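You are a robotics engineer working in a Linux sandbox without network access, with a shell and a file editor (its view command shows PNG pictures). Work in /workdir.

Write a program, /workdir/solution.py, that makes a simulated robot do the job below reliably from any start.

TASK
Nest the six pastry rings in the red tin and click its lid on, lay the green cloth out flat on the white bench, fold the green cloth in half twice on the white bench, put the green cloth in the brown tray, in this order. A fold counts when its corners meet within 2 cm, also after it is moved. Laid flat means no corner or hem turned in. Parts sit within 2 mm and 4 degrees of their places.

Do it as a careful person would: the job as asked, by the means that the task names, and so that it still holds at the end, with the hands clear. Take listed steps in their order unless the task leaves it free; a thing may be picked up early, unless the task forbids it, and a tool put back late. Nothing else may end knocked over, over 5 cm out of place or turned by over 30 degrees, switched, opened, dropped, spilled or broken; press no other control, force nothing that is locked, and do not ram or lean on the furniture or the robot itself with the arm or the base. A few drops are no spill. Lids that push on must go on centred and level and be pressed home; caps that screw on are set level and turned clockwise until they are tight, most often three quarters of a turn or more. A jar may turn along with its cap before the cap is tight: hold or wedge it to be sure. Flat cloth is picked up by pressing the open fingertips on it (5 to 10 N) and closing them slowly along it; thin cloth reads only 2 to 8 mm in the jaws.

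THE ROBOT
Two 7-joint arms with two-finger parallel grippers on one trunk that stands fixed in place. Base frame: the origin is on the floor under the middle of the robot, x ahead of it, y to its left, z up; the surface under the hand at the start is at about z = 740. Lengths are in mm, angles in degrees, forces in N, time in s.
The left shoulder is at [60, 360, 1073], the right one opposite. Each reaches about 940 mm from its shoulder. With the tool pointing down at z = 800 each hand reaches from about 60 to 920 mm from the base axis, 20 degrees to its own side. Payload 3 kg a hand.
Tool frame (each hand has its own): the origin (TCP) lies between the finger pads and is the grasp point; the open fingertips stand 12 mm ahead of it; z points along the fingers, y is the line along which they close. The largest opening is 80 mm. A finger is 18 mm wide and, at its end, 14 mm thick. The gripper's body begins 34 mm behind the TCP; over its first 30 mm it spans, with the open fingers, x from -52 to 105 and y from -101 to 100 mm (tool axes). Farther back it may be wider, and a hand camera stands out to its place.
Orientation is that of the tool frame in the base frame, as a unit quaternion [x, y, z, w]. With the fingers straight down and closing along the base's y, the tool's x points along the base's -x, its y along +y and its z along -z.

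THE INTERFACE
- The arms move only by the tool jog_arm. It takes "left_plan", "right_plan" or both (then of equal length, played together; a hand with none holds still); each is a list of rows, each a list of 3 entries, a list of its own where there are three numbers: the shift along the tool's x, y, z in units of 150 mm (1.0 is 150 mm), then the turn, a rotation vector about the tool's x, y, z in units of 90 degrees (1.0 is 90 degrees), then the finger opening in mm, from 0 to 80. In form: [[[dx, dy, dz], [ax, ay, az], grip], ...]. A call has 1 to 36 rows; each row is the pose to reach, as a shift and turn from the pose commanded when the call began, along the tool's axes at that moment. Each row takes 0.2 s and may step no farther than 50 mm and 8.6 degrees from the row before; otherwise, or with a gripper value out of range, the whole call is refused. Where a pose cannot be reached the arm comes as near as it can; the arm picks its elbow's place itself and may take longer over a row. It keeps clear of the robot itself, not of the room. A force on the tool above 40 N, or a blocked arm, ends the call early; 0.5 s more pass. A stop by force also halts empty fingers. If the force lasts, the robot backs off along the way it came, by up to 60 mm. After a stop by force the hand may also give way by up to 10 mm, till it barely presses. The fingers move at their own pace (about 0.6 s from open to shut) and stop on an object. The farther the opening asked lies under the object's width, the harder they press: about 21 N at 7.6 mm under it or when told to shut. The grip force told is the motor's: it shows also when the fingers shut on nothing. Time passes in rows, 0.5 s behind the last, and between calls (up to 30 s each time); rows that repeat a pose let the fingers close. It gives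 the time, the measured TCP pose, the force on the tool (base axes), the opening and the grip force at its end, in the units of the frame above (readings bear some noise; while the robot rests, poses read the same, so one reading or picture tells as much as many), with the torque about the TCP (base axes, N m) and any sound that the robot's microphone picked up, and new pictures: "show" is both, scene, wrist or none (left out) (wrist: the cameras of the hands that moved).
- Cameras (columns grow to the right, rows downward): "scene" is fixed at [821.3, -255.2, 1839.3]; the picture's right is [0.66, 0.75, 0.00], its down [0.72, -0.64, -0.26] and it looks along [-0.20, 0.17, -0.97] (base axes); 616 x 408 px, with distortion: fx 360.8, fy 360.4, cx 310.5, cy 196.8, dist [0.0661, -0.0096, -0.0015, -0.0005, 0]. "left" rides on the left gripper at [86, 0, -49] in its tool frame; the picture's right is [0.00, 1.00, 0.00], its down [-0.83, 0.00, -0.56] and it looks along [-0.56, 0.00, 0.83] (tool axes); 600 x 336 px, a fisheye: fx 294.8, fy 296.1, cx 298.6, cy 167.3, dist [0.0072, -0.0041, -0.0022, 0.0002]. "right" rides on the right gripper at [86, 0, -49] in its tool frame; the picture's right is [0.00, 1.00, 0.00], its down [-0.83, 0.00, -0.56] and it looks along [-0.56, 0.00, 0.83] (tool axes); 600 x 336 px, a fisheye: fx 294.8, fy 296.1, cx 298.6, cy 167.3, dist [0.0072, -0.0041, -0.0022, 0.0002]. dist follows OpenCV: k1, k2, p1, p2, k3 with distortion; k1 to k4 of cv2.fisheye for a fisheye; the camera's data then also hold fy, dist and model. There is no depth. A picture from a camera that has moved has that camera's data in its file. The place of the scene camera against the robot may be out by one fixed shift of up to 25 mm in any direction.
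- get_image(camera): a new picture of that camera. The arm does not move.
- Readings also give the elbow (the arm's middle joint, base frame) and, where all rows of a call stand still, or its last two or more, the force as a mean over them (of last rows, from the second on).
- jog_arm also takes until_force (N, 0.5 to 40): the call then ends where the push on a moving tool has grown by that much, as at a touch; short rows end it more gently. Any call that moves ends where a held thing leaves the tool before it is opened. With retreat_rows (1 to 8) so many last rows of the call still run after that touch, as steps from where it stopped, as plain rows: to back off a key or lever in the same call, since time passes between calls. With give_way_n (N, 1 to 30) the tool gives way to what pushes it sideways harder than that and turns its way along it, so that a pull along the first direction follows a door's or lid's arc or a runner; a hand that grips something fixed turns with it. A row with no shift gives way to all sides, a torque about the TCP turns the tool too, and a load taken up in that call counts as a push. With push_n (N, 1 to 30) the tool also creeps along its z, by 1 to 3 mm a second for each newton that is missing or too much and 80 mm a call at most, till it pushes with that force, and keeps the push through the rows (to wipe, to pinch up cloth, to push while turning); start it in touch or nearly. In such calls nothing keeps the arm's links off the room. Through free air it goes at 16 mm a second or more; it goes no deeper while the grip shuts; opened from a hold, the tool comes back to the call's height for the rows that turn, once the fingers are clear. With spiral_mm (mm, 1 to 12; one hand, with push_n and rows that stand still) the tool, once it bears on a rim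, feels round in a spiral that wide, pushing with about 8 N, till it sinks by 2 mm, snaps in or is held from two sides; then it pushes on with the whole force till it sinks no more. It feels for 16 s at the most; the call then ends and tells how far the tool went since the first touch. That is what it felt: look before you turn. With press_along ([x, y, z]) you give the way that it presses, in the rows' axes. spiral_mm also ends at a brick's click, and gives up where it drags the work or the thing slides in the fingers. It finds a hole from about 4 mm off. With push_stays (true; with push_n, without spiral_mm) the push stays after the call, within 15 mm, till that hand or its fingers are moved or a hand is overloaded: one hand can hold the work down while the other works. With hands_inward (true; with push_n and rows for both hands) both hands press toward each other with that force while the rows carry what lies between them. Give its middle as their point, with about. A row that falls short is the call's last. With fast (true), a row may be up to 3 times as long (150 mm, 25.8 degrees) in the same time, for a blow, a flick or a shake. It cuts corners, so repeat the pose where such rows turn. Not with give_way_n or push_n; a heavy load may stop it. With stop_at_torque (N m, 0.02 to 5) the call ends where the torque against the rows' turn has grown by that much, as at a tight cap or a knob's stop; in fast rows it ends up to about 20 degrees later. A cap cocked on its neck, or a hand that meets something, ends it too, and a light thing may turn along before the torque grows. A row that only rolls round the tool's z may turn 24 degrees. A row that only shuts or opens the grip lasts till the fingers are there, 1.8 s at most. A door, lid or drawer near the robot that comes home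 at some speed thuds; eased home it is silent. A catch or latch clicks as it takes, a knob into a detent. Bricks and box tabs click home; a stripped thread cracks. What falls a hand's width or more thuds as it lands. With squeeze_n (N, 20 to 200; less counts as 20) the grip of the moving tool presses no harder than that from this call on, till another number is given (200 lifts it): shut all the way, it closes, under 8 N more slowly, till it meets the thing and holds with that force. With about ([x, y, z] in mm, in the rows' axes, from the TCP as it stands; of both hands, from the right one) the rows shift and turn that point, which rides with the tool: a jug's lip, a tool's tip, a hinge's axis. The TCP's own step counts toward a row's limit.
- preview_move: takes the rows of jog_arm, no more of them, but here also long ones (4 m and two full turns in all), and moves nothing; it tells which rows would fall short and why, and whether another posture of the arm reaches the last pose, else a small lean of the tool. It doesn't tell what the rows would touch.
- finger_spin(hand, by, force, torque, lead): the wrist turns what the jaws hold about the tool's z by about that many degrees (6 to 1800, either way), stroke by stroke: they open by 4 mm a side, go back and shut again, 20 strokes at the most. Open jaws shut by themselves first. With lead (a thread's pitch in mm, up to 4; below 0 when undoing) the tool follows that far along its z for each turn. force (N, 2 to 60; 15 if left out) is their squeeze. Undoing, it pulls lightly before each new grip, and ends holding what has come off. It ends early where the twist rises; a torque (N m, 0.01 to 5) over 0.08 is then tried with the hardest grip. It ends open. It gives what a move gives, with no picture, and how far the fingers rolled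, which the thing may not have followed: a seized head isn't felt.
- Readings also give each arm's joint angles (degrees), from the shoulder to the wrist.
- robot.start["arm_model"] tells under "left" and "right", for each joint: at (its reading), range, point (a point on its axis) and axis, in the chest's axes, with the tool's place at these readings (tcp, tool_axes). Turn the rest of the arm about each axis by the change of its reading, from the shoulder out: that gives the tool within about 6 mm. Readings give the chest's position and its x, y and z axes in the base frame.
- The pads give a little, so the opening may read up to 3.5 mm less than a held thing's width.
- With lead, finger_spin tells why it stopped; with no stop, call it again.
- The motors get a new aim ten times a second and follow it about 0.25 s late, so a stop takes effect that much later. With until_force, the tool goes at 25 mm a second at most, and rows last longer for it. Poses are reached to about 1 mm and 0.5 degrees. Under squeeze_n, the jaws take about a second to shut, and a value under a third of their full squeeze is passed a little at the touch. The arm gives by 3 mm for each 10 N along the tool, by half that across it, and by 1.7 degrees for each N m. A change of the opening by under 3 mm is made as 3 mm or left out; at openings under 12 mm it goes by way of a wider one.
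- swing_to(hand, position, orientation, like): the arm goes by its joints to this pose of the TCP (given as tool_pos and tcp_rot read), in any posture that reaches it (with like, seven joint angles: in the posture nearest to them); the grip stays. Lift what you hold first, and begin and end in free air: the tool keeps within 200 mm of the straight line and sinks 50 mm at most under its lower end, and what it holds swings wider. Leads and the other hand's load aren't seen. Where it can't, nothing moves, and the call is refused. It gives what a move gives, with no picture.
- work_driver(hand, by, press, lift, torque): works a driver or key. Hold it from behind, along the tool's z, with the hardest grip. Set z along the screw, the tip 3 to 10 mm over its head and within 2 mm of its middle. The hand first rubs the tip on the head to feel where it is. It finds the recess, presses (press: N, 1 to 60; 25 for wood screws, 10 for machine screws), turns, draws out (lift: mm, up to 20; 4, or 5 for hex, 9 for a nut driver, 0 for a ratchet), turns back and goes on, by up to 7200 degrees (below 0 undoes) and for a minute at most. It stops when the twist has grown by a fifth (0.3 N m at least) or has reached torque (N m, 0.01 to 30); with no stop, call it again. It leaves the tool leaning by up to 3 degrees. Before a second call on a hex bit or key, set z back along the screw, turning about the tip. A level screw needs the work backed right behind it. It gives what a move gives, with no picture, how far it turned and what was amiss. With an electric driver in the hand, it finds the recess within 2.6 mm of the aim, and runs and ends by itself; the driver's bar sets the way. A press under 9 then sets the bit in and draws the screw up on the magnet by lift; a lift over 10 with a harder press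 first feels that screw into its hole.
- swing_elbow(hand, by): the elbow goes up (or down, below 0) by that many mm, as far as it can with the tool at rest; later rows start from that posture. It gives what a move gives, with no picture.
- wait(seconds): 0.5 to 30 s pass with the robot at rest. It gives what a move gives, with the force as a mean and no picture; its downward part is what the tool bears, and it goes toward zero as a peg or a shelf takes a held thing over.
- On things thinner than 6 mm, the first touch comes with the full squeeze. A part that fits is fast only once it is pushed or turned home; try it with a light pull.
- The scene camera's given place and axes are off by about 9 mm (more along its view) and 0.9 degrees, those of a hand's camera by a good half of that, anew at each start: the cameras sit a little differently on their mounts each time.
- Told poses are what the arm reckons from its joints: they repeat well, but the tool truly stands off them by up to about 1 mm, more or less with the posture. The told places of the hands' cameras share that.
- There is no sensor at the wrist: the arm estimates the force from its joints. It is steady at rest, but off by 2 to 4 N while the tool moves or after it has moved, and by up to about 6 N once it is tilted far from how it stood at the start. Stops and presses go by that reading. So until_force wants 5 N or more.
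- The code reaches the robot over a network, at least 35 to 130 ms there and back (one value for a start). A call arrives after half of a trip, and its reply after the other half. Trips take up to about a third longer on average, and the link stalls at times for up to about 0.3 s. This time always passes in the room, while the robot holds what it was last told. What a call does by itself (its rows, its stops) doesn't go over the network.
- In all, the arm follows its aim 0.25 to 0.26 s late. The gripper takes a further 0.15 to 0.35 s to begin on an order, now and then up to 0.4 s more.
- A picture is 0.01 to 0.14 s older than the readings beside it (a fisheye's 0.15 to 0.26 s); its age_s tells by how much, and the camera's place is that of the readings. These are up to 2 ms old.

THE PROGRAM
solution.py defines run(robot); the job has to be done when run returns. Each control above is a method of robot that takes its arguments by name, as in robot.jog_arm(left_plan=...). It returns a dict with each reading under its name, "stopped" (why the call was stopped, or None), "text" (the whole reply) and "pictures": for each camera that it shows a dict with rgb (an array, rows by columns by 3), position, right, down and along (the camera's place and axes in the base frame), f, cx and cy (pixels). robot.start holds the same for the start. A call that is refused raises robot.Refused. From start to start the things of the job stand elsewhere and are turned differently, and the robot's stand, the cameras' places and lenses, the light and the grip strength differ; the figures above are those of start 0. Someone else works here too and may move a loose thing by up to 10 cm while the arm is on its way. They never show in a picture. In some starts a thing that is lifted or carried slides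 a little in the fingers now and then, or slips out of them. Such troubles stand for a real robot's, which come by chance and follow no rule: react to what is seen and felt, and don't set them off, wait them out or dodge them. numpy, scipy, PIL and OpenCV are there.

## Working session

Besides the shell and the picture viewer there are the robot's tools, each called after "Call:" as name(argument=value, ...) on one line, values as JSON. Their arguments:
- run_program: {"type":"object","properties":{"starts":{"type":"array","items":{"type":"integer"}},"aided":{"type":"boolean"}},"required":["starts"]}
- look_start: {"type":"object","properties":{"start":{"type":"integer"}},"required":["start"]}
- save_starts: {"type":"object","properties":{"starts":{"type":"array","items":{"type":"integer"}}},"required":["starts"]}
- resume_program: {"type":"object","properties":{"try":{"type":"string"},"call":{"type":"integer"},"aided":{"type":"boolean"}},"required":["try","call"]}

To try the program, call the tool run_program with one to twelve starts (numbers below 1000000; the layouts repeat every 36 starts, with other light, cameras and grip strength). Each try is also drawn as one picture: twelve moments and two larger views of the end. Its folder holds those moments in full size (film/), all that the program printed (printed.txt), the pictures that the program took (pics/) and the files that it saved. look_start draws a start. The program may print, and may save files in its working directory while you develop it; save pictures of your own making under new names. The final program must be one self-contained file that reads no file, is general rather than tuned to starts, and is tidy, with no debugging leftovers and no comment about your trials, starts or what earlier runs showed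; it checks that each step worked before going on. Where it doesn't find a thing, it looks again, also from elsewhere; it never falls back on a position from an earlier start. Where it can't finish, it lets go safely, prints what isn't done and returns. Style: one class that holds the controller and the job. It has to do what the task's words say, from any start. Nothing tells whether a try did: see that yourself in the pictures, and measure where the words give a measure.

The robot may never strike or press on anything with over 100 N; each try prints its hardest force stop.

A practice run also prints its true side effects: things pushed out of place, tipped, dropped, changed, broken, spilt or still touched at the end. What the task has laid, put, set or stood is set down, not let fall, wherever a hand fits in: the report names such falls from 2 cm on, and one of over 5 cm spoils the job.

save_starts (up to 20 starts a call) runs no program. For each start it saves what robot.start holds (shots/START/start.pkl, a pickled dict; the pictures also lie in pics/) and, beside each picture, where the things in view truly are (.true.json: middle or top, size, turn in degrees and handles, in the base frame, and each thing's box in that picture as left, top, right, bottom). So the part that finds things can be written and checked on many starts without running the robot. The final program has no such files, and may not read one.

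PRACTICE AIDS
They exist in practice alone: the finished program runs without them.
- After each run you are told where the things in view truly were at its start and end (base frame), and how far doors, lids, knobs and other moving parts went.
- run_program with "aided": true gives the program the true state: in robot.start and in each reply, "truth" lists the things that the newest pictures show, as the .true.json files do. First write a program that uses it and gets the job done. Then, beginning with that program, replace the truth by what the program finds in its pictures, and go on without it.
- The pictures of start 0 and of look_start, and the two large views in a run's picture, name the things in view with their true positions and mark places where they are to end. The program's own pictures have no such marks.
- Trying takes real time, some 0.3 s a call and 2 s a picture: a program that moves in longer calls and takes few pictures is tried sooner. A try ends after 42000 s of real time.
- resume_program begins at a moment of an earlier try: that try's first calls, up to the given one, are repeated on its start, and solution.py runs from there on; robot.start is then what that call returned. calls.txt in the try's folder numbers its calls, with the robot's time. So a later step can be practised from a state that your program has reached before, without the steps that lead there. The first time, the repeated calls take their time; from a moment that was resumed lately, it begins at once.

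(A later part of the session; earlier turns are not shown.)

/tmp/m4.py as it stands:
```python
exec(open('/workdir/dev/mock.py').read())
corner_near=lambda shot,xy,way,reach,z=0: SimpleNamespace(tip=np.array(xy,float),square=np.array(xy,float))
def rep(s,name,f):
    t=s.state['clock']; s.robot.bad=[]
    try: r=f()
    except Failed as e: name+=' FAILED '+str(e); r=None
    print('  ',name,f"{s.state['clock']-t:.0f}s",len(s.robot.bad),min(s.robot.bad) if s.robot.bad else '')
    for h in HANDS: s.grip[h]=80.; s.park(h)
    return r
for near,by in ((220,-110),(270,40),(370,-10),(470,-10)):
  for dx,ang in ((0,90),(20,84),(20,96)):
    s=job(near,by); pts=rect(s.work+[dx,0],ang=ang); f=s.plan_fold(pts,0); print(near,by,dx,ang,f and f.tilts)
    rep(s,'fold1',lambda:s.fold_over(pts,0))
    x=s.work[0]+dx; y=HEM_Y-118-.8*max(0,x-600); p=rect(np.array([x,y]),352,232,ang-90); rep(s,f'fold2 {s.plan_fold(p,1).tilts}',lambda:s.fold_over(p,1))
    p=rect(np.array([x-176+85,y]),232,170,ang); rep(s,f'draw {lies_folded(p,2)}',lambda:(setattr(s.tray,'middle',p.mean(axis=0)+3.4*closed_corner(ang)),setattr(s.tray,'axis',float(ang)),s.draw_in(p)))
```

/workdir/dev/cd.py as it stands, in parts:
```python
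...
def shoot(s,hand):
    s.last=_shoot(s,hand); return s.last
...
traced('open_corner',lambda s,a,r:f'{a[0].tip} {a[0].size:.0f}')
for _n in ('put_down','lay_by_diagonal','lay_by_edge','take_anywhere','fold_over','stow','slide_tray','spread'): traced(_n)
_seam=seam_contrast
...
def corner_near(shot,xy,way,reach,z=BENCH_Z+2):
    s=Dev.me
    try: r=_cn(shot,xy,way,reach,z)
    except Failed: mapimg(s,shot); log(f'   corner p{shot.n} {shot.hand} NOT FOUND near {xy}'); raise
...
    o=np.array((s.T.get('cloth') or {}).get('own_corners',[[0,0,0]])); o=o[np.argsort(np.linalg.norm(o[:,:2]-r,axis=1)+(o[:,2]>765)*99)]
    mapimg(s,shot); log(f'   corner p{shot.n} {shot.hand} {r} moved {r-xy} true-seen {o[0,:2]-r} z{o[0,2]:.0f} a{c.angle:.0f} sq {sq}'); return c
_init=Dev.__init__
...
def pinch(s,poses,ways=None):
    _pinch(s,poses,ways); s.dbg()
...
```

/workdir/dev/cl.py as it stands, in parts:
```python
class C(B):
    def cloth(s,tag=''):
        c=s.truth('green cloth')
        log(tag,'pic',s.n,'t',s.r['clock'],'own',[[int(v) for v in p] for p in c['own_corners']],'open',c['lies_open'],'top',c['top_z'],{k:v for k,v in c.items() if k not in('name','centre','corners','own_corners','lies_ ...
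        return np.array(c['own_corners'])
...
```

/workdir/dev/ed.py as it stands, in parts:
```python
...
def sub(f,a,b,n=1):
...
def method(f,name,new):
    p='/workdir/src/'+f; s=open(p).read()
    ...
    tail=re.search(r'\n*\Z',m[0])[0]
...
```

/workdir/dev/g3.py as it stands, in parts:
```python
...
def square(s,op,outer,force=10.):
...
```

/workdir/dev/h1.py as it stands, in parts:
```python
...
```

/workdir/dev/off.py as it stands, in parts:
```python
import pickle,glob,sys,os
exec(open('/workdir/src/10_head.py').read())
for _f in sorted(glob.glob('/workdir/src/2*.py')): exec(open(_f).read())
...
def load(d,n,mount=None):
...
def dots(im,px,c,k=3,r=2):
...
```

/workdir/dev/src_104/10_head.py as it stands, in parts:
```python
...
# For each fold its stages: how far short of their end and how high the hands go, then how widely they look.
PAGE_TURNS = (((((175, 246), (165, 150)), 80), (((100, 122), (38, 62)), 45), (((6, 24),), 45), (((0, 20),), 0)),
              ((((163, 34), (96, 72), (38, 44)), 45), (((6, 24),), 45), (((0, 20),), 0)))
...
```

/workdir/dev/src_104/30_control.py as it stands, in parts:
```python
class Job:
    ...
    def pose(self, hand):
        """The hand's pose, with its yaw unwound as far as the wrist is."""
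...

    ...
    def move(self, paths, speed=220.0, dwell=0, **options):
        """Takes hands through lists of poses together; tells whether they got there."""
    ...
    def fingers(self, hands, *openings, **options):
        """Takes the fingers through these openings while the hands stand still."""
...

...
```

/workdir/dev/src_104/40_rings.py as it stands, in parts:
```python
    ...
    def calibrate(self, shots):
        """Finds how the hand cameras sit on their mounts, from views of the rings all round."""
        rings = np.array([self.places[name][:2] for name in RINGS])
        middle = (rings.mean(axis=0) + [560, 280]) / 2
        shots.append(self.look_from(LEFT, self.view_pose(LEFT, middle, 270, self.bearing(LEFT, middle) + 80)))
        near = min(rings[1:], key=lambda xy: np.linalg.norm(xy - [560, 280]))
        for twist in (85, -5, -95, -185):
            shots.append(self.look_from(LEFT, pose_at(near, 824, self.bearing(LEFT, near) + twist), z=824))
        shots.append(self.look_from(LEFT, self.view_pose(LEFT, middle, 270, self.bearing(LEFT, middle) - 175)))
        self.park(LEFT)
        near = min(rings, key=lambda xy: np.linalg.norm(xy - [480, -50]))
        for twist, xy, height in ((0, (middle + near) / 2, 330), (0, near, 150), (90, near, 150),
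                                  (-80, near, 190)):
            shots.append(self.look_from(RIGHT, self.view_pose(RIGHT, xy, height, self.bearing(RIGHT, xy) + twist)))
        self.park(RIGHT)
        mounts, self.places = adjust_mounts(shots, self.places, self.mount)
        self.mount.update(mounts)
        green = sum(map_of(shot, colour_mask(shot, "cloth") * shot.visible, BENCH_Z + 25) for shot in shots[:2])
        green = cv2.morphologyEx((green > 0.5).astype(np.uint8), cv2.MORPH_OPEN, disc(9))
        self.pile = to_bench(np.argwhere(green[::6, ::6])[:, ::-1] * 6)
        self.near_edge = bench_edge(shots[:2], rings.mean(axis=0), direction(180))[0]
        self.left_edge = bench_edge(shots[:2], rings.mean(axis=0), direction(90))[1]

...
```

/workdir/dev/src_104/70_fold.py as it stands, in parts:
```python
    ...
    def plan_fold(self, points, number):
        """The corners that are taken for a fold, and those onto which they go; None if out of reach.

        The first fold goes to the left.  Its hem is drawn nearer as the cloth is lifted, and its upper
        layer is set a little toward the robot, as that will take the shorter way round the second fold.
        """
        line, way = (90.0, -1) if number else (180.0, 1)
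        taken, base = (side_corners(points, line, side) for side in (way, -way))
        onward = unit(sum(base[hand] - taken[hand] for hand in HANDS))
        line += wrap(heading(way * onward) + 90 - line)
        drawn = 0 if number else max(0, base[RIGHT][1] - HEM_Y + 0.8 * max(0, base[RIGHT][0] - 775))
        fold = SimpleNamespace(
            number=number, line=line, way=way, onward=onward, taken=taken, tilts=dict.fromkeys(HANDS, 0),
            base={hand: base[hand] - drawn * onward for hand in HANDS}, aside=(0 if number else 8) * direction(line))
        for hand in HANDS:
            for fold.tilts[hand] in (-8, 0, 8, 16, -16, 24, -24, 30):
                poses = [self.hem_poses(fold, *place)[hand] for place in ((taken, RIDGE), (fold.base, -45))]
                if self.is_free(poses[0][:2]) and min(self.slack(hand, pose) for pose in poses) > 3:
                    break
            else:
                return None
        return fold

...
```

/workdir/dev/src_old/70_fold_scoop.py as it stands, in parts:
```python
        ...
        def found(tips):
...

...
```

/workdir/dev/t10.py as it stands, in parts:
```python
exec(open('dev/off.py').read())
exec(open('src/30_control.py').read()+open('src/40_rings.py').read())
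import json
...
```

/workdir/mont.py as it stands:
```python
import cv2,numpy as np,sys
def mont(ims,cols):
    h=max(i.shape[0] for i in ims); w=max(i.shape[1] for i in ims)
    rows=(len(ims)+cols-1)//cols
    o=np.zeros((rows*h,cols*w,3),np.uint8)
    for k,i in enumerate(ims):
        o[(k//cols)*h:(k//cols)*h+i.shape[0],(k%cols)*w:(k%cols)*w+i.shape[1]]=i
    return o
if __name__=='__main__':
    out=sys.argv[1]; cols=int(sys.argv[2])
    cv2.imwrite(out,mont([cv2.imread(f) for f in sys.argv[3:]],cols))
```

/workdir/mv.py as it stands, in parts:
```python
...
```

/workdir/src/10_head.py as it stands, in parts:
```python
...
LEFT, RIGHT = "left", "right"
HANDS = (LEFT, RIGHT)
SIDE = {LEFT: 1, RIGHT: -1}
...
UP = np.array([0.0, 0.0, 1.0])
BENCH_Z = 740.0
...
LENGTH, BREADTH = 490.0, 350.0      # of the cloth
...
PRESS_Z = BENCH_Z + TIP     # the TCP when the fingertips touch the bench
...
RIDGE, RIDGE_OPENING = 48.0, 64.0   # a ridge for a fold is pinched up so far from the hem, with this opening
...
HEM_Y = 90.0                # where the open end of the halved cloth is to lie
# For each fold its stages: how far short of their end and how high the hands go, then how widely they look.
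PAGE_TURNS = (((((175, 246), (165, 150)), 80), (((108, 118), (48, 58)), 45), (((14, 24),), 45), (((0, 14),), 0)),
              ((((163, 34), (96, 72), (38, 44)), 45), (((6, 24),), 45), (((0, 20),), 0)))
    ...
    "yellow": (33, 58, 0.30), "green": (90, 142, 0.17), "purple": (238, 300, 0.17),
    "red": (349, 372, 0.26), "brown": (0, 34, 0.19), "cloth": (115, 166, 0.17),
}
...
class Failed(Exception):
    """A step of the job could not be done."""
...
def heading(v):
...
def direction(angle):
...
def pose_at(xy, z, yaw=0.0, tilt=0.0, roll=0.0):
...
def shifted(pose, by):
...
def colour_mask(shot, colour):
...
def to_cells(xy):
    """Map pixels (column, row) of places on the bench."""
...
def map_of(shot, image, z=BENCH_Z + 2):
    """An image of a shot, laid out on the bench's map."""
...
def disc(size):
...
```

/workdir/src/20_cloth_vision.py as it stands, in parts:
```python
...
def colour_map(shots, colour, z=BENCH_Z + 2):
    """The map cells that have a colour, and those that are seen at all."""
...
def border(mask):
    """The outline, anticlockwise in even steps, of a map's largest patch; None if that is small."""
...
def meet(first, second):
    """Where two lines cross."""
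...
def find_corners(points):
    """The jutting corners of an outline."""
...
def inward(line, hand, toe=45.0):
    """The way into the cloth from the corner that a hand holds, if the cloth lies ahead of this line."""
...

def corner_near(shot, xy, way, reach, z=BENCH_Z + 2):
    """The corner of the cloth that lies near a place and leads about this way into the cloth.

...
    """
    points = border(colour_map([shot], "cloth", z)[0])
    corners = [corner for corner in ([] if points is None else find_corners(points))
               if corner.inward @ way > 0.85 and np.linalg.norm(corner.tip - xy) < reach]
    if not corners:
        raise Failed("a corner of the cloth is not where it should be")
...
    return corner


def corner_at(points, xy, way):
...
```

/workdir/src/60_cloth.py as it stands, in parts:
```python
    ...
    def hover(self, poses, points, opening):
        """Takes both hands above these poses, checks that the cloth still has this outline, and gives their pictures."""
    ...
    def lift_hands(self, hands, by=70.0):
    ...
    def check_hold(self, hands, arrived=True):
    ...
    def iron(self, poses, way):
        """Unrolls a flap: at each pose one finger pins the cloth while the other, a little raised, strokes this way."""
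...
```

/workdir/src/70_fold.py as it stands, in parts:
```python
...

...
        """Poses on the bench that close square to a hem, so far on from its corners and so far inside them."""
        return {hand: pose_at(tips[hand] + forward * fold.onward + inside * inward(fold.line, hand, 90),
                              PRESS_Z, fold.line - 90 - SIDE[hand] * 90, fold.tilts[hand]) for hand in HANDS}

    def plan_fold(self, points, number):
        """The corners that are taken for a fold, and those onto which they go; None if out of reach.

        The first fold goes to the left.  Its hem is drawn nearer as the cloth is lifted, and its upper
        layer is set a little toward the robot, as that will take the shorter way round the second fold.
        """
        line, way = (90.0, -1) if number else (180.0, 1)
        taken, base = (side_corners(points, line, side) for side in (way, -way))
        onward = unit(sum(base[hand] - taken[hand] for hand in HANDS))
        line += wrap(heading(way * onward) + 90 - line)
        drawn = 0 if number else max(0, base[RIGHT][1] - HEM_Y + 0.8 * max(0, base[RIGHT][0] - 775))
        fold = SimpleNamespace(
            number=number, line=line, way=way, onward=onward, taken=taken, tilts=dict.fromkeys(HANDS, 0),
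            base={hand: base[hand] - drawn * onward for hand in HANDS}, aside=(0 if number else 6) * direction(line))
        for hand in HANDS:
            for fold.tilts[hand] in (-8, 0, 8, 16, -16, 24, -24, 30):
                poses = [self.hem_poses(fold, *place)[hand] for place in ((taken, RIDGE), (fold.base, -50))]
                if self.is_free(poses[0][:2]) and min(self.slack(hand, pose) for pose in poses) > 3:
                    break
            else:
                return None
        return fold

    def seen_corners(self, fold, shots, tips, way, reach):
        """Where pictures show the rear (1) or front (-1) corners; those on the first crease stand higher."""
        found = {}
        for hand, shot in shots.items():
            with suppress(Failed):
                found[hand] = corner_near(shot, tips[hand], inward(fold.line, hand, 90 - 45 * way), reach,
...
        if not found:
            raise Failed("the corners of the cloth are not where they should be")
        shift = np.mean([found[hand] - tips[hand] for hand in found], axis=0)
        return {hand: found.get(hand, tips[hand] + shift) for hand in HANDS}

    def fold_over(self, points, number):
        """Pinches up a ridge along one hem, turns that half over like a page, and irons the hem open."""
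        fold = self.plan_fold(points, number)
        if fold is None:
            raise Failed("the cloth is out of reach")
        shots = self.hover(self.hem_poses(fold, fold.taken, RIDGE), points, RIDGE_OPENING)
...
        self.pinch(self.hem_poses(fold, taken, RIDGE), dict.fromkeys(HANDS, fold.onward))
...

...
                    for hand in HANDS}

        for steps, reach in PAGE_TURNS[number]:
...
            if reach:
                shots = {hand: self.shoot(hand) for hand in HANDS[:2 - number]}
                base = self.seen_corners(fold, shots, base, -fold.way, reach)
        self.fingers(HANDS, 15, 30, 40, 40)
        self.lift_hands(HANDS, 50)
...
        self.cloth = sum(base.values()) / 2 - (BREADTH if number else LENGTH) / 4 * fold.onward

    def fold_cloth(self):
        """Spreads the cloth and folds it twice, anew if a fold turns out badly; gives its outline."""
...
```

View /workdir/view/a.png

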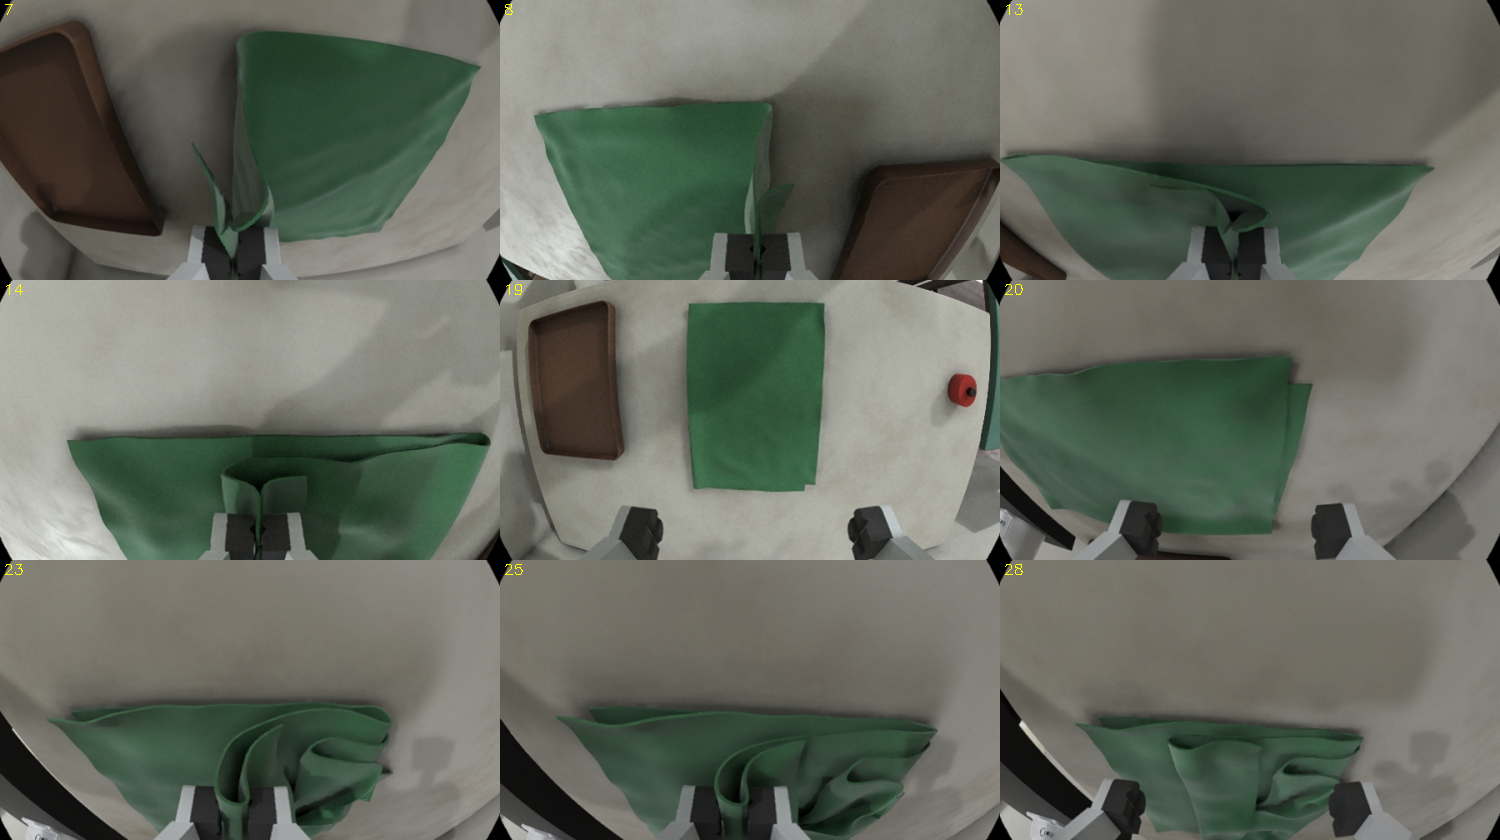

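```bash
cd /workdir && cat > /tmp/e4.py <<'EOF'
exec(open('/workdir/dev/ed.py').read())
method('70_fold.py','hem_poses','''
    def hem_poses(self, fold, tips, forward, inside=22.0):
        """Poses on the bench that close square to a hem, so far on from its corners and so far inside them."""
        return {hand: pose_at(tips[hand] + forward * fold.onward + inside * inward(fold.line, hand, 90),
                              PRESS_Z, fold.line - 90 - SIDE[hand] * 90, fold.tilts[hand]) for hand in HANDS}
''')
sub('70_fold.py',"aside=(0 if number else 6) * direction(line)","aside=(0 if number else 6) * direction(line)")
sub('70_fold.py',"((taken, RIDGE), (fold.base, -45))","((taken, RIDGE), (fold.base, -50))")
sub('70_fold.py','''                found[hand] = corner_near(shot, tips[hand], inward(fold.line, hand, 90 - 45 * way), reach,
                                          BENCH_Z + (8 if fold.number and hand == RIGHT else 3)).tip
''','''                found[hand] = corner_near(shot, tips[hand], inward(fold.line, hand, 90 - 45 * way), reach,
                                          BENCH_Z + (8 if fold.number and hand == RIGHT else 3)).square
''')
method('70_fold.py','fold_over','''
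    def fold_over(self, points, number):
        """Pinches up a ridge along one hem, turns that half over like a page, and irons the hem open."""
        fold = self.plan_fold(points, number)
        if fold is None:
            raise Failed("the cloth is out of reach")
        shots = self.hover(self.hem_poses(fold, fold.taken, RIDGE), points, RIDGE_OPENING)
        taken, base = self.seen_corners(fold, shots, fold.taken, fold.way, 25), fold.base
        self.pinch(self.hem_poses(fold, taken, RIDGE), dict.fromkeys(HANDS, fold.onward))
        held = {hand: self.pose(hand)[:2] for hand in HANDS}
        flap = np.mean([(held[hand] - taken[hand]) @ fold.onward for hand in HANDS]) + CURLS[number]

        def ends(short):
            """The hands' poses, as far apart as they are, when the hem would come so far short of its goal."""
            shift = sum(base[hand] - taken[hand] for hand in HANDS) / 2 + fold.aside
            places = {hand: held[hand] + shift for hand in HANDS}
            return {hand: self.hem_poses(fold, places, (base[hand] - places[hand]) @ fold.onward - flap - short, -1)[hand]
                    for hand in HANDS}

        for steps, reach in PAGE_TURNS[number]:
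            self.check_hold(HANDS, self.move({hand: [shifted(ends(short)[hand], height * UP) for short, height in steps]
                                              for hand in HANDS}, speed=80, dwell=3))
            if reach:
                shots = {hand: self.shoot(hand) for hand in HANDS[:2 - number]}
                base = self.seen_corners(fold, shots, base, -fold.way, reach)
        self.fingers(HANDS, 15, 30, 40, 40)
        self.lift_hands(HANDS, 50)
        for behind in (50, 5):
            self.iron(self.hem_poses(fold, base, -flap - behind, 26), fold.onward)
        self.cloth = sum(base.values()) / 2 - (BREADTH if number else LENGTH) / 4 * fold.onward
''')
sub('10_head.py',"FLAPS = (90.0, 78.0)        # for each fold, how far the hem reaches from that ridge once it is ironed open","CURLS = (15.0, 7.0)         # for each fold, what the cloth's curl below the fingers adds when it is ironed open")
sub('10_head.py',"(((100, 122), (38, 62)), 45), (((6, 24),), 45), (((0, 20),), 0)),","(((108, 118), (48, 58)), 45), (((14, 24),), 45), (((0, 14),), 0)),")
method('20_cloth_vision.py','corner_near','''
def corner_near(shot, xy, way, reach, z=BENCH_Z + 2):
    """The corner of the cloth that lies near a place and leads about this way into the cloth.

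    As its tip may stand up, it is also judged by its hems: `square` is where they would meet.
    """
    points = border(colour_map([shot], "cloth", z)[0])
    corners = [corner for corner in ([] if points is None else find_corners(points))
               if corner.inward @ way > 0.85 and np.linalg.norm(corner.tip - xy) < reach]
    if not corners:
        raise Failed("a corner of the cloth is not where it should be")
    corner = min(corners, key=lambda corner: np.linalg.norm(corner.tip - xy))
    hems = np.array([direction(heading(way) + turn) for turn in (-45, 45)])
    near = np.take(points, np.linalg.norm(points - corner.tip, axis=1).argmin() + np.arange(-45, 46), axis=0, mode="wrap")
    runs = (near - corner.tip) @ hems.T
    offsets = [runs[(20 < runs[:, i]) & (runs[:, i] < 60) & (np.abs(runs[:, 1 - i]) < 25), 1 - i] for i in (1, 0)]
    corner.square = corner.tip + [np.median(offset) if len(offset) else 0.0 for offset in offsets] @ hems
    return corner
''')
EOF
python3 /tmp/e4.py
python3 - <<'EOF'
p='/workdir/dev/cd.py'; s=open(p).read()
s=s.replace("c=r; r=c.tip\n","c=r; r=c.tip; sq=c.square-r\n").replace("z{o[0,2]:.0f} a{c.angle:.0f}')","z{o[0,2]:.0f} a{c.angle:.0f} sq {sq}')")
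open(p,'w').write(s)
EOF
sed -i 's/SimpleNamespace(tip=np.array(xy,float))/SimpleNamespace(tip=np.array(xy,float),square=np.array(xy,float))/' /tmp/m4.py
./build.sh dev/cd.py && python3 /tmp/m4.py 2>&1 | tail -12
cat > /tmp/h3.py <<'EOF'
exec(open('/workdir/dev/off.py').read())
for n,xy,h in ((4,(410,-181),45),(5,(760,-190),135),(7,(397,98),-45),(8,(744,100),-135),(10,(397,98),-45),(11,(744,100),-135),(13,(397,98),-45),(14,(744,100),-135),(20,(735,112),-135),(23,(385,95),-45),(25,(385,95),-45)):
    s=load('105_start27',n); c=corner_near(s,np.array(xy,float),direction(h-1),40,743); o=np.array(s.T['cloth']['own_corners']); o=o[np.argsort(np.linalg.norm(o[:,:2]-xy,axis=1))][:2]
    print(n,c.tip.round(),c.square.round(),o.round().tolist())
EOF
python3 /tmp/h3.py
```

```text
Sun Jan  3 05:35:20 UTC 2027
   draw True 21s 0 
470 -10 0 90 {'left': -8, 'right': 16}
   fold1 59s 0 
   fold2 {'left': -16, 'right': -8} 52s 0 
   draw True 21s 0 
470 -10 20 84 {'left': -8, 'right': 24}
   fold1 59s 0 
Traceback (most recent call last):
  File "/tmp/m4.py", line 14, in <module>
    x=s.work[0]+dx; y=HEM_Y-118-.8*max(0,x-600); p=rect(np.array([x,y]),352,232,ang-90); rep(s,f'fold2 {s.plan_fold(p,1).tilts}',lambda:s.fold_over(p,1))
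                                                                                                        ^^^^^^^^^^^^^^^^^^^^^^
AttributeError: 'NoneType' object has no attribute 'tilts'
4 [ 418. -180.] [ 410. -184.] [[411.0, -181.0, 750.0], [762.0, -187.0, 743.0]]
5 [ 761. -189.] [ 764. -188.] [[762.0, -187.0, 743.0], [411.0, -181.0, 750.0]]
7 [397.  98.] [398. 105.] [[395.0, 101.0, 747.0], [402.0, -177.0, 853.0]]
8 [744. 101.] [748.  96.] [[746.0, 99.0, 744.0], [752.0, -179.0, 870.0]]
10 [399. 103.] [396. 105.] [[395.0, 101.0, 747.0], [387.0, -53.0, 775.0]]
11 [744. 101.] [748.  97.] [[746.0, 99.0, 744.0], [736.0, -45.0, 791.0]]
13 [399. 105.] [393.  87.] [[394.0, 103.0, 746.0], [388.0, -26.0, 755.0]]
14 [744. 102.] [748.  97.] [[746.0, 99.0, 744.0], [737.0, -14.0, 757.0]]
20 [733. 113.] [754. 110.] [[737.0, 113.0, 745.0], [753.0, 91.0, 741.0]]
23 [383.  94.] [390. 106.] [[389.0, 105.0, 752.0], [401.0, 101.0, 743.0]]
25 [388.  95.] [390. 105.] [[393.0, 107.0, 753.0], [405.0, 103.0, 743.0]]
```

```bash
cd /workdir && cat > /tmp/h4.py <<'EOF'
exec(open('/workdir/dev/off.py').read())
ims=[]
for n,xy in ((13,(397,98)),(14,(744,100)),(25,(390,100))):
    s=load('105_start27',n); im=map_of(s,np.ascontiguousarray(s.rgb[...,::-1]),743); pts=border(colour_map([s],'cloth',743)[0])
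    c=to_cells(np.array(xy)).astype(int); k=5; im=cv2.resize(im[c[1]-50:c[1]+50,c[0]-60:c[0]+30],None,fx=k,fy=k)
    dots(im,to_cells(pts)-[c[0]-60,c[1]-50],(0,0,255),k,1); ims.append(im)
cv2.imwrite('/workdir/view/a.png',np.hstack(ims))
EOF
python3 /tmp/h4.py
```

```text
(no output)
```

View /workdir/view/a.png

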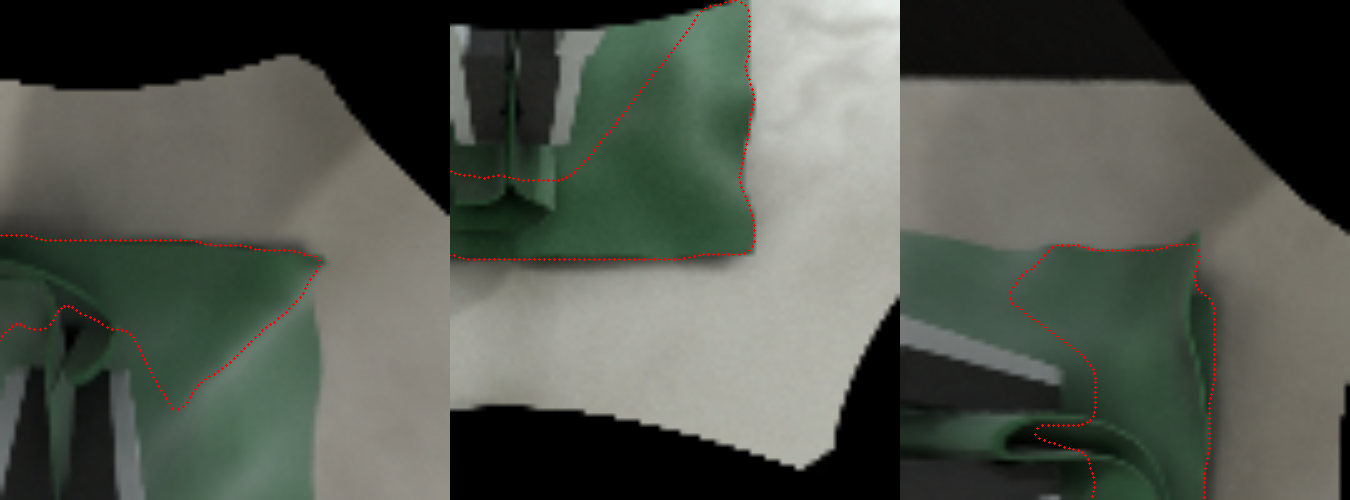

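```bash
cd /workdir && cat > /tmp/h5.py <<'EOF'
exec(open('/workdir/dev/off.py').read())
ims=[]
for d,n in (('105_start27',13),('105_start27',25),('103_start3',70),('103_start38',82),('103_start44',88),('103_start52',78),('103_start65',78),('103_start68',84),('103_start49',118)):
    s=load(d,n); h=((s.hue-105)%360<70)
    im=np.ascontiguousarray(s.rgb[...,::-1]).copy()
    for thr,c in ((.17,(0,0,255)),(.06,(255,0,0))):
        m=(h&(s.saturation>thr)&(s.chroma>5)).astype(np.uint8); cv2.drawContours(im,cv2.findContours(m,cv2.RETR_LIST,cv2.CHAIN_APPROX_NONE)[0],-1,c,1)
    ims.append(cv2.resize(im,(500,280),interpolation=cv2.INTER_AREA))
cv2.imwrite('/workdir/view/a.png',np.vstack([np.hstack(ims[i:i+3]) for i in (0,3,6)]))
EOF
python3 /tmp/h5.py
```

```text
(no output)
```

View /workdir/view/a.png

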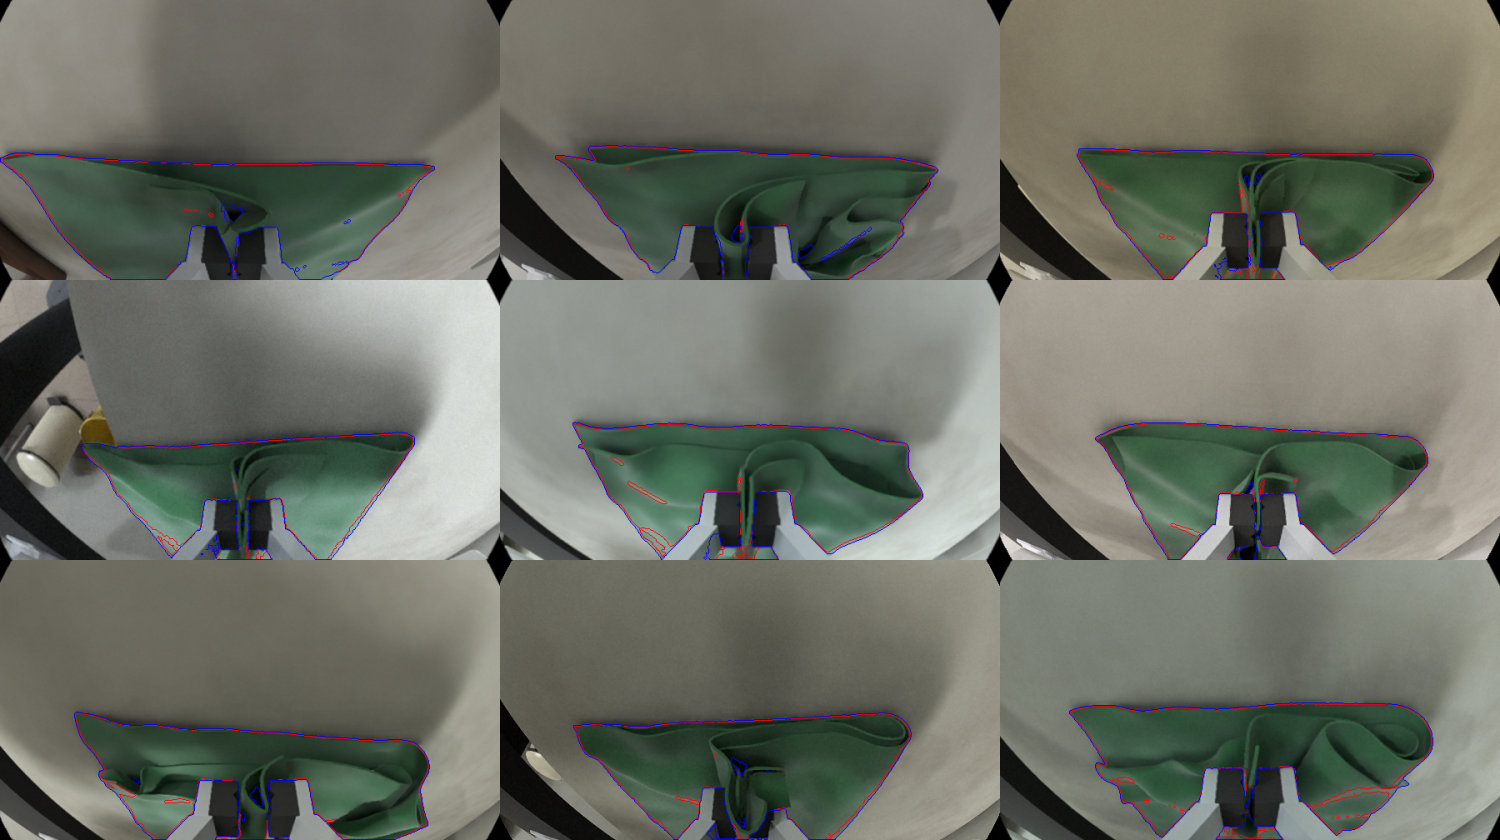

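```bash
cd /workdir && cat > /tmp/h6.py <<'EOF'
exec(open('/workdir/dev/off.py').read())
for d,n in (('105_start27',13),('105_start27',25),('105_start27',14),('103_start3',70),('103_start38',82),('103_start44',88),('103_start52',78),('103_start65',78),('103_start68',84),('103_start49',118)):
    s=load(d,n); m=((s.hue-95)%360<100)&(s.saturation>.12)&(s.visible>0); m=cv2.erode(m.astype(np.uint8),disc(5))>0
    b=cv2.dilate(m.astype(np.uint8),disc(15))==0; b[240:]=0; b[:,:100]=0; b[:,500:]=0
    print(d,n,'hue',np.percentile(s.hue[m],[.5,5,50,95,99.5]).round(),'sat',np.percentile(s.saturation[m],[.5,5,50]),'bench sat',np.percentile(s.saturation[b],[50,99.5]),s.meta['tint'])
EOF
python3 /tmp/h6.py
```

```text
105_start27 13 hue [142. 146. 154. 166. 174.] sat [0.18 0.2  0.28] bench sat [0.01 0.03] [1.05 1.02 0.93]
105_start27 25 hue [134. 144. 150. 161. 173.] sat [0.18 0.23 0.32] bench sat [0.01 0.04] [1.05 1.02 0.93]
105_start27 14 hue [129. 134. 141. 149. 155.] sat [0.2  0.24 0.36] bench sat [0.02 0.05] [1.02 1.03 0.95]
103_start3 70 hue [122. 136. 143. 155. 161.] sat [0.17 0.21 0.34] bench sat [0.02 0.04] [1.09 1.04 0.87]
103_start38 82 hue [136. 141. 147. 157. 164.] sat [0.18 0.23 0.34] bench sat [0.03 0.86] [1.   1.01 0.99]
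103_start44 88 hue [139. 141. 145. 154. 160.] sat [0.17 0.22 0.34] bench sat [0.03 0.07] [0.98 1.02 0.99]
103_start52 78 hue [133. 140. 144. 154. 160.] sat [0.19 0.22 0.35] bench sat [0.01 0.04] [1.05 1.01 0.94]
103_start65 78 hue [124. 135. 142. 151. 159.] sat [0.17 0.23 0.31] bench sat [0.05 0.07] [1.03 1.02 0.95]
103_start68 84 hue [131. 139. 145. 155. 162.] sat [0.18 0.22 0.35] bench sat [0.02 0.04] [1.04 1.03 0.93]
103_start49 118 hue [137. 141. 145. 154. 161.] sat [0.16 0.21 0.34] bench sat [0.03 0.05] [0.99 1.04 0.97]
```

```bash
cd /workdir && cat > /tmp/e5.py <<'EOF'
exec(open('/workdir/dev/ed.py').read())
sub('10_head.py','"cloth": (115, 166, 0.17)','"cloth": (115, 182, 0.14)')
sub('40_rings.py','''green = sum(map_of(shot, colour_mask(shot, "cloth") * shot.visible, BENCH_Z + 25) for shot in shots[:2])''','''green = sum(map_of(shot, colour_mask(shot, "cloth") * (1 - colour_mask(shot, "teal")) * shot.visible,
                           BENCH_Z + 25) for shot in shots[:2])''')
EOF
python3 /tmp/e5.py; python3 /tmp/h3.py | cut -c1-90; ./build.sh dev/cd.py dev/h0.py dev/h1.py
```

```text
4 [ 418. -180.] [ 410. -184.] [[411.0, -181.0, 750.0], [762.0, -187.0, 743.0]]
5 [ 761. -189.] [ 764. -189.] [[762.0, -187.0, 743.0], [411.0, -181.0, 750.0]]
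7 [397.  99.] [397. 105.] [[395.0, 101.0, 747.0], [402.0, -177.0, 853.0]]
8 [745. 102.] [748.  96.] [[746.0, 99.0, 744.0], [752.0, -179.0, 870.0]]
10 [398.  99.] [396. 105.] [[395.0, 101.0, 747.0], [387.0, -53.0, 775.0]]
11 [744. 102.] [748.  97.] [[746.0, 99.0, 744.0], [736.0, -45.0, 791.0]]
13 [396. 100.] [393. 106.] [[394.0, 103.0, 746.0], [388.0, -26.0, 755.0]]
14 [744. 101.] [748.  97.] [[746.0, 99.0, 744.0], [737.0, -14.0, 757.0]]
20 [728. 113.] [752. 110.] [[737.0, 113.0, 745.0], [753.0, 91.0, 741.0]]
23 [384.  94.] [390. 107.] [[389.0, 105.0, 752.0], [401.0, 101.0, 743.0]]
25 [387.  95.] [389. 106.] [[393.0, 107.0, 753.0], [405.0, 103.0, 743.0]]
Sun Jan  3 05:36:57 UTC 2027
```

Call:
resume_program(try="056_start27", call=385, aided=true)

```text
start 27: the program ran to its end; ended at 887 s after 101 calls; force stops 1, the hardest at 40 N; side effects: none; picture: runs/106_start27/film.png
truly, at the start (base frame, mm): red tin middle [520.0, 266.0, 750.0], turned -20.0 degrees; purple pastry ring middle [623.0, 287.0, 755.0], turned 5.0 degrees; green pastry ring middle [376.0, 263.0, 755.0], turned -68.0 degrees; yellow pastry ring middle [446.0, 399.0, 755.0], turned -130.0 degrees; orange pastry ring middle [666.0, 416.0, 755.0], turned 42.0 degrees; pink pastry ring middle [537.0, 479.0, 755.0], turned 57.0 degrees; teal pastry ring middle [602.0, 146.0, 755.0], turned 48.0 degrees; red tin lid middle [747.0, 204.0, 764.0], turned -171.0 degrees; green cloth middle [585.0, -75.0, 760.0], its own corners [[497.0, 20.0, 741.0], [618.0, -23.0, 741.0], [642.0, -65.0, 760.0], [501.0, -171.0, 742.0]], 22% lying open; white bench top [660.0, -10.0, 740.0], turned -90.0 degrees; shift tray top [520.0, -410.0, 744.0], turned -90.0 degrees; brown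 tray middle [520.0, -410.0, 755.0], turned -90.0 degrees
truly, at the end (base frame, mm): red tin middle [523.0, 465.0, 750.0], turned -26.0 degrees; red tin lid middle [523.0, 465.0, 774.0], turned -176.0 degrees; green cloth middle [495.0, -31.0, 744.0], its own corners [[425.0, 96.0, 742.0], [404.0, 76.0, 743.0], [409.0, 89.0, 743.0], [426.0, 94.0, 755.0]], 26% lying open; white bench top [660.0, -10.0, 740.0], turned -90.0 degrees; shift tray top [520.0, -410.0, 744.0], turned -90.0 degrees
[785] fold1 L[407,95,4] T-L[2,-11,0] l[763,90,1] t-l[-9,-2,7] nn 12 top 16
[879] fold2 L[409,89,3] T[-5,-13,0] t[16,7,-1] l[17,5,12] all 31 top 25
```

```bash
cd /workdir; grep -v "corner p\|^      \|touch" runs/106_start27/log.txt | cut -c1-200
```

```text
[705s p2] cloth_outline area 173 (409,-184 a92 b3) (759,-191 a94 b3) (769,302 a85 b4) (417,306 a95 b2)
[705s p3] plan 0 ({'left': -8, 'right': 8}, 179)
[716s p6]   ends [ 410.1 -183.8] [ 763.9 -189.5] gaps 63.8 64.0 L[416,306,6] T-L[-5,-487,4] l[769,301,4] t-l[-7,-488,-1] nn 488 top 10
[727s p6]   ! stopped in row 23 (right hand): the force on the tool passed its limit at 40 N (the readings are from after the stop); the commanded pose is now the measured one
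[727s p6] pinch left [ 434.7 -109.   756.1   -0.9   -8.    -0.4] Fz -0 gap 3.1 right [ 745.9 -110.4  755.3  179.1    8.1    0.2] Fz 1 gap 2.6
[740s p9]   ends [411.8  99.3] [761.5  88.7] gaps 2.9 2.6 L[410,95,6] T-L[-6,-265,125] l[760,91,4] t-l[-4,-269,119] nn 294 top 173
[744s p12]   ends [410.1  99.5] [761.5  89.5] gaps 2.9 2.6 L[410,95,6] T-L[-5,-146,37] l[760,91,4] t-l[-4,-154,27] nn 156 top 83
[746s p15]   ends [409.5  99.3] [761.5  89.6] gaps 2.9 2.6 L[409,95,6] T-L[-5,-116,6] l[760,91,4] t-l[-4,-127,2] nn 127 top 48
[766s p16]   ironed L[408,96,4] T-L[-2,-68,2] l[762,91,3] t-l[-12,-59,31] nn 68 top 35
[785s p17]   ironed L[407,95,4] T-L[2,-11,0] l[763,90,1] t-l[-9,-2,7] nn 12 top 16
[785s p17] fold_over 
[785s p18] MARK fold1 L[407,95,4] T-L[2,-11,0] l[763,90,1] t-l[-9,-2,7] nn 12 top 16
[796s p19] cloth_outline area 88 (399,-151 a83 b4) (764,-159 a89 b3) (761,87 a95 b2) (408,95 a96 b2)
   lies_folded 1 True mid [583.  -32.6] ax -2 L [360.1 357.9] B [247.1 246.1] rough 3 blunt 5
[796s p19] plan 1 ({'left': -8, 'right': -8}, 89)
[806s p22]   ends [765.8  89.9] [ 760.  -161.8] gaps 63.6 63.6 L[407,95,4] T-L[2,-11,0] l[763,90,1] t-l[-9,-2,7] nn 12 top 16
[817s p22] pinch left [690.7  68.6 757.  -91.3  -8.    0.5] Fz 10 gap 8.8 right [ 685.1 -136.2  755.5   89.    -8.    -0.5] Fz 10 gap 9.7
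[821s p24]   ends [403.3  96.4] [ 394.8 -149.4] gaps 7.9 9.2 L[406,91,4] T[1,-12,0] t[124,0,28] l[139,-3,6] all 139 top 58
[823s p26]   ends [402.7  97.9] [ 394.1 -147.9] gaps 7.9 9.2 L[406,91,4] T[1,-11,0] t[91,2,14] l[113,-2,3] all 113 top 43
[836s p29] PROFILE released 28 L[406,91,4] T[0,-11,0] t[92,3,6] l[107,1,4] all 108 top 29
[854s p30]   ironed L[406,90,3] T[-4,-13,1] t[17,7,-1] l[21,2,18] all 34 top 24
[857s p33] PROFILE ironed 32 L[406,90,3] T[-4,-13,1] t[17,7,-1] l[21,2,18] all 34 top 24
[875s p34]   ironed L[409,89,3] T[-5,-13,0] t[16,7,-1] l[17,5,12] all 31 top 25
[879s p37] PROFILE ironed 36 L[409,89,3] T[-5,-13,0] t[16,7,-1] l[17,5,12] all 31 top 25
[879s p37] fold_over 
[879s p38] MARK fold2 L[409,89,3] T[-5,-13,0] t[16,7,-1] l[17,5,12] all 31 top 25
[887s p39] cloth_outline area 45 (411,-156 a91 b8) (575,-160 a99 b3) (590,93 a88 b3) (411,87 a107 b5)
   lies_folded 2 True mid [495.  -32.1] ax 88 L [251.1 252.5] B [184.  177.7] rough 6 blunt 10
[887s p39] END real 854
```

```bash
cd /workdir; cp -r src dev/src_106; python3 mv.py 106_start27 3 10 11 13 14 20 23 25 28 32 36 39
```

```text
(no output)
```

View /workdir/view/a.png

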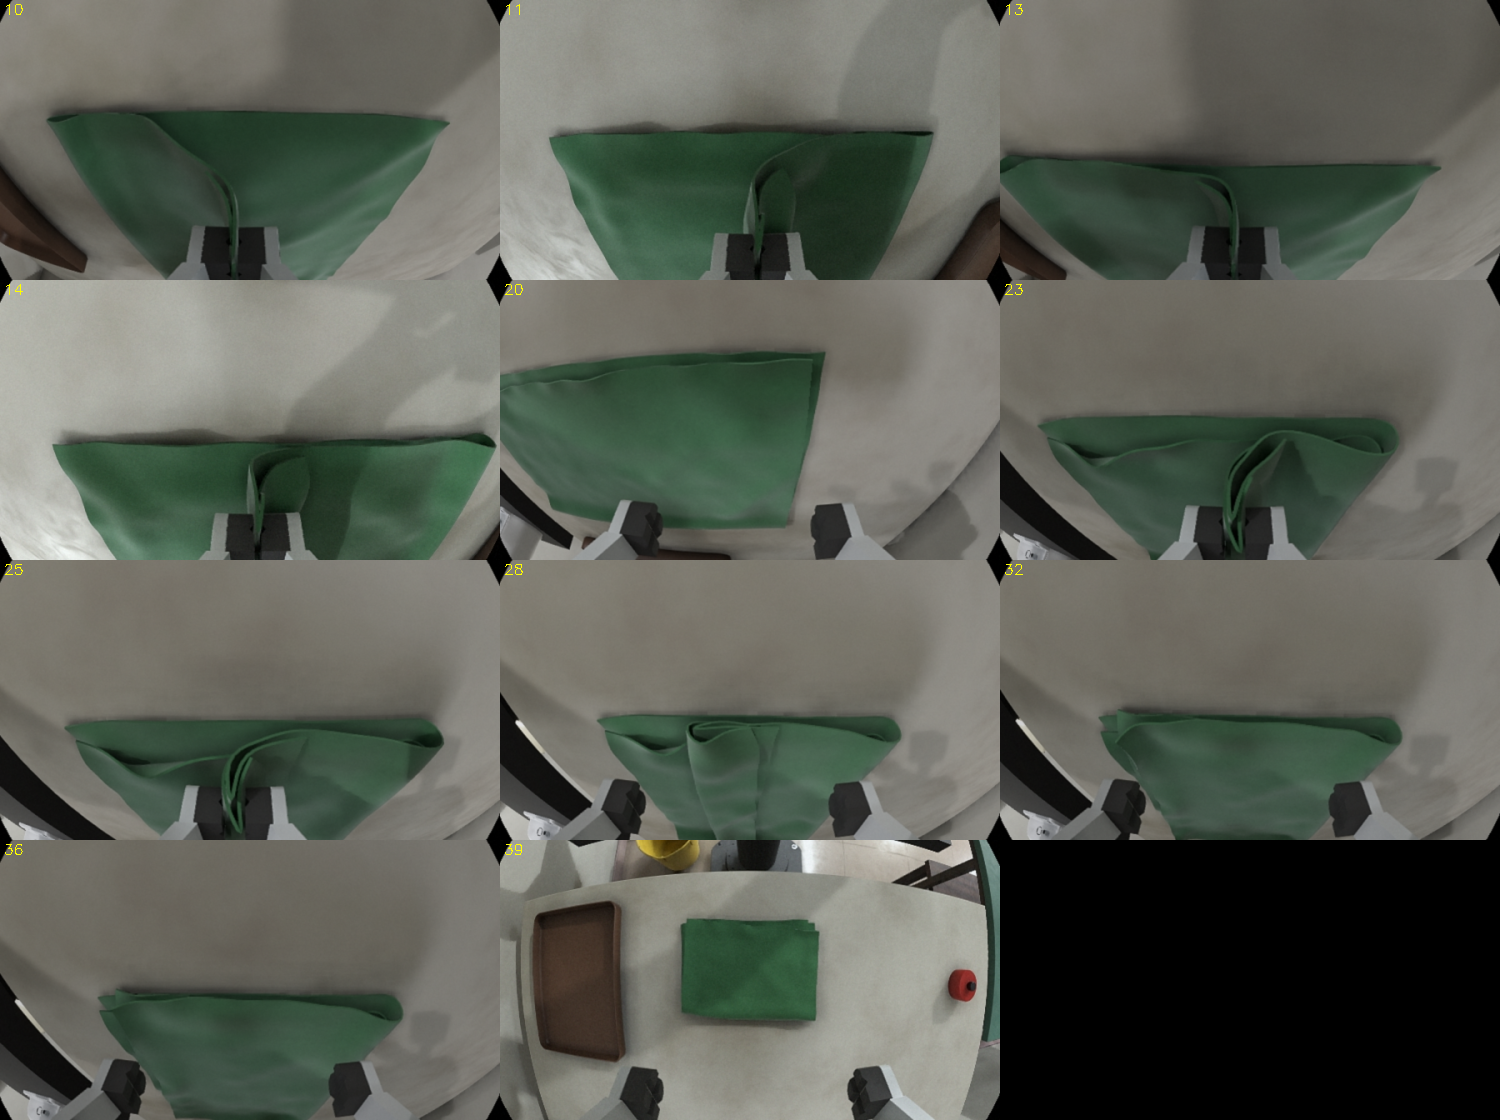

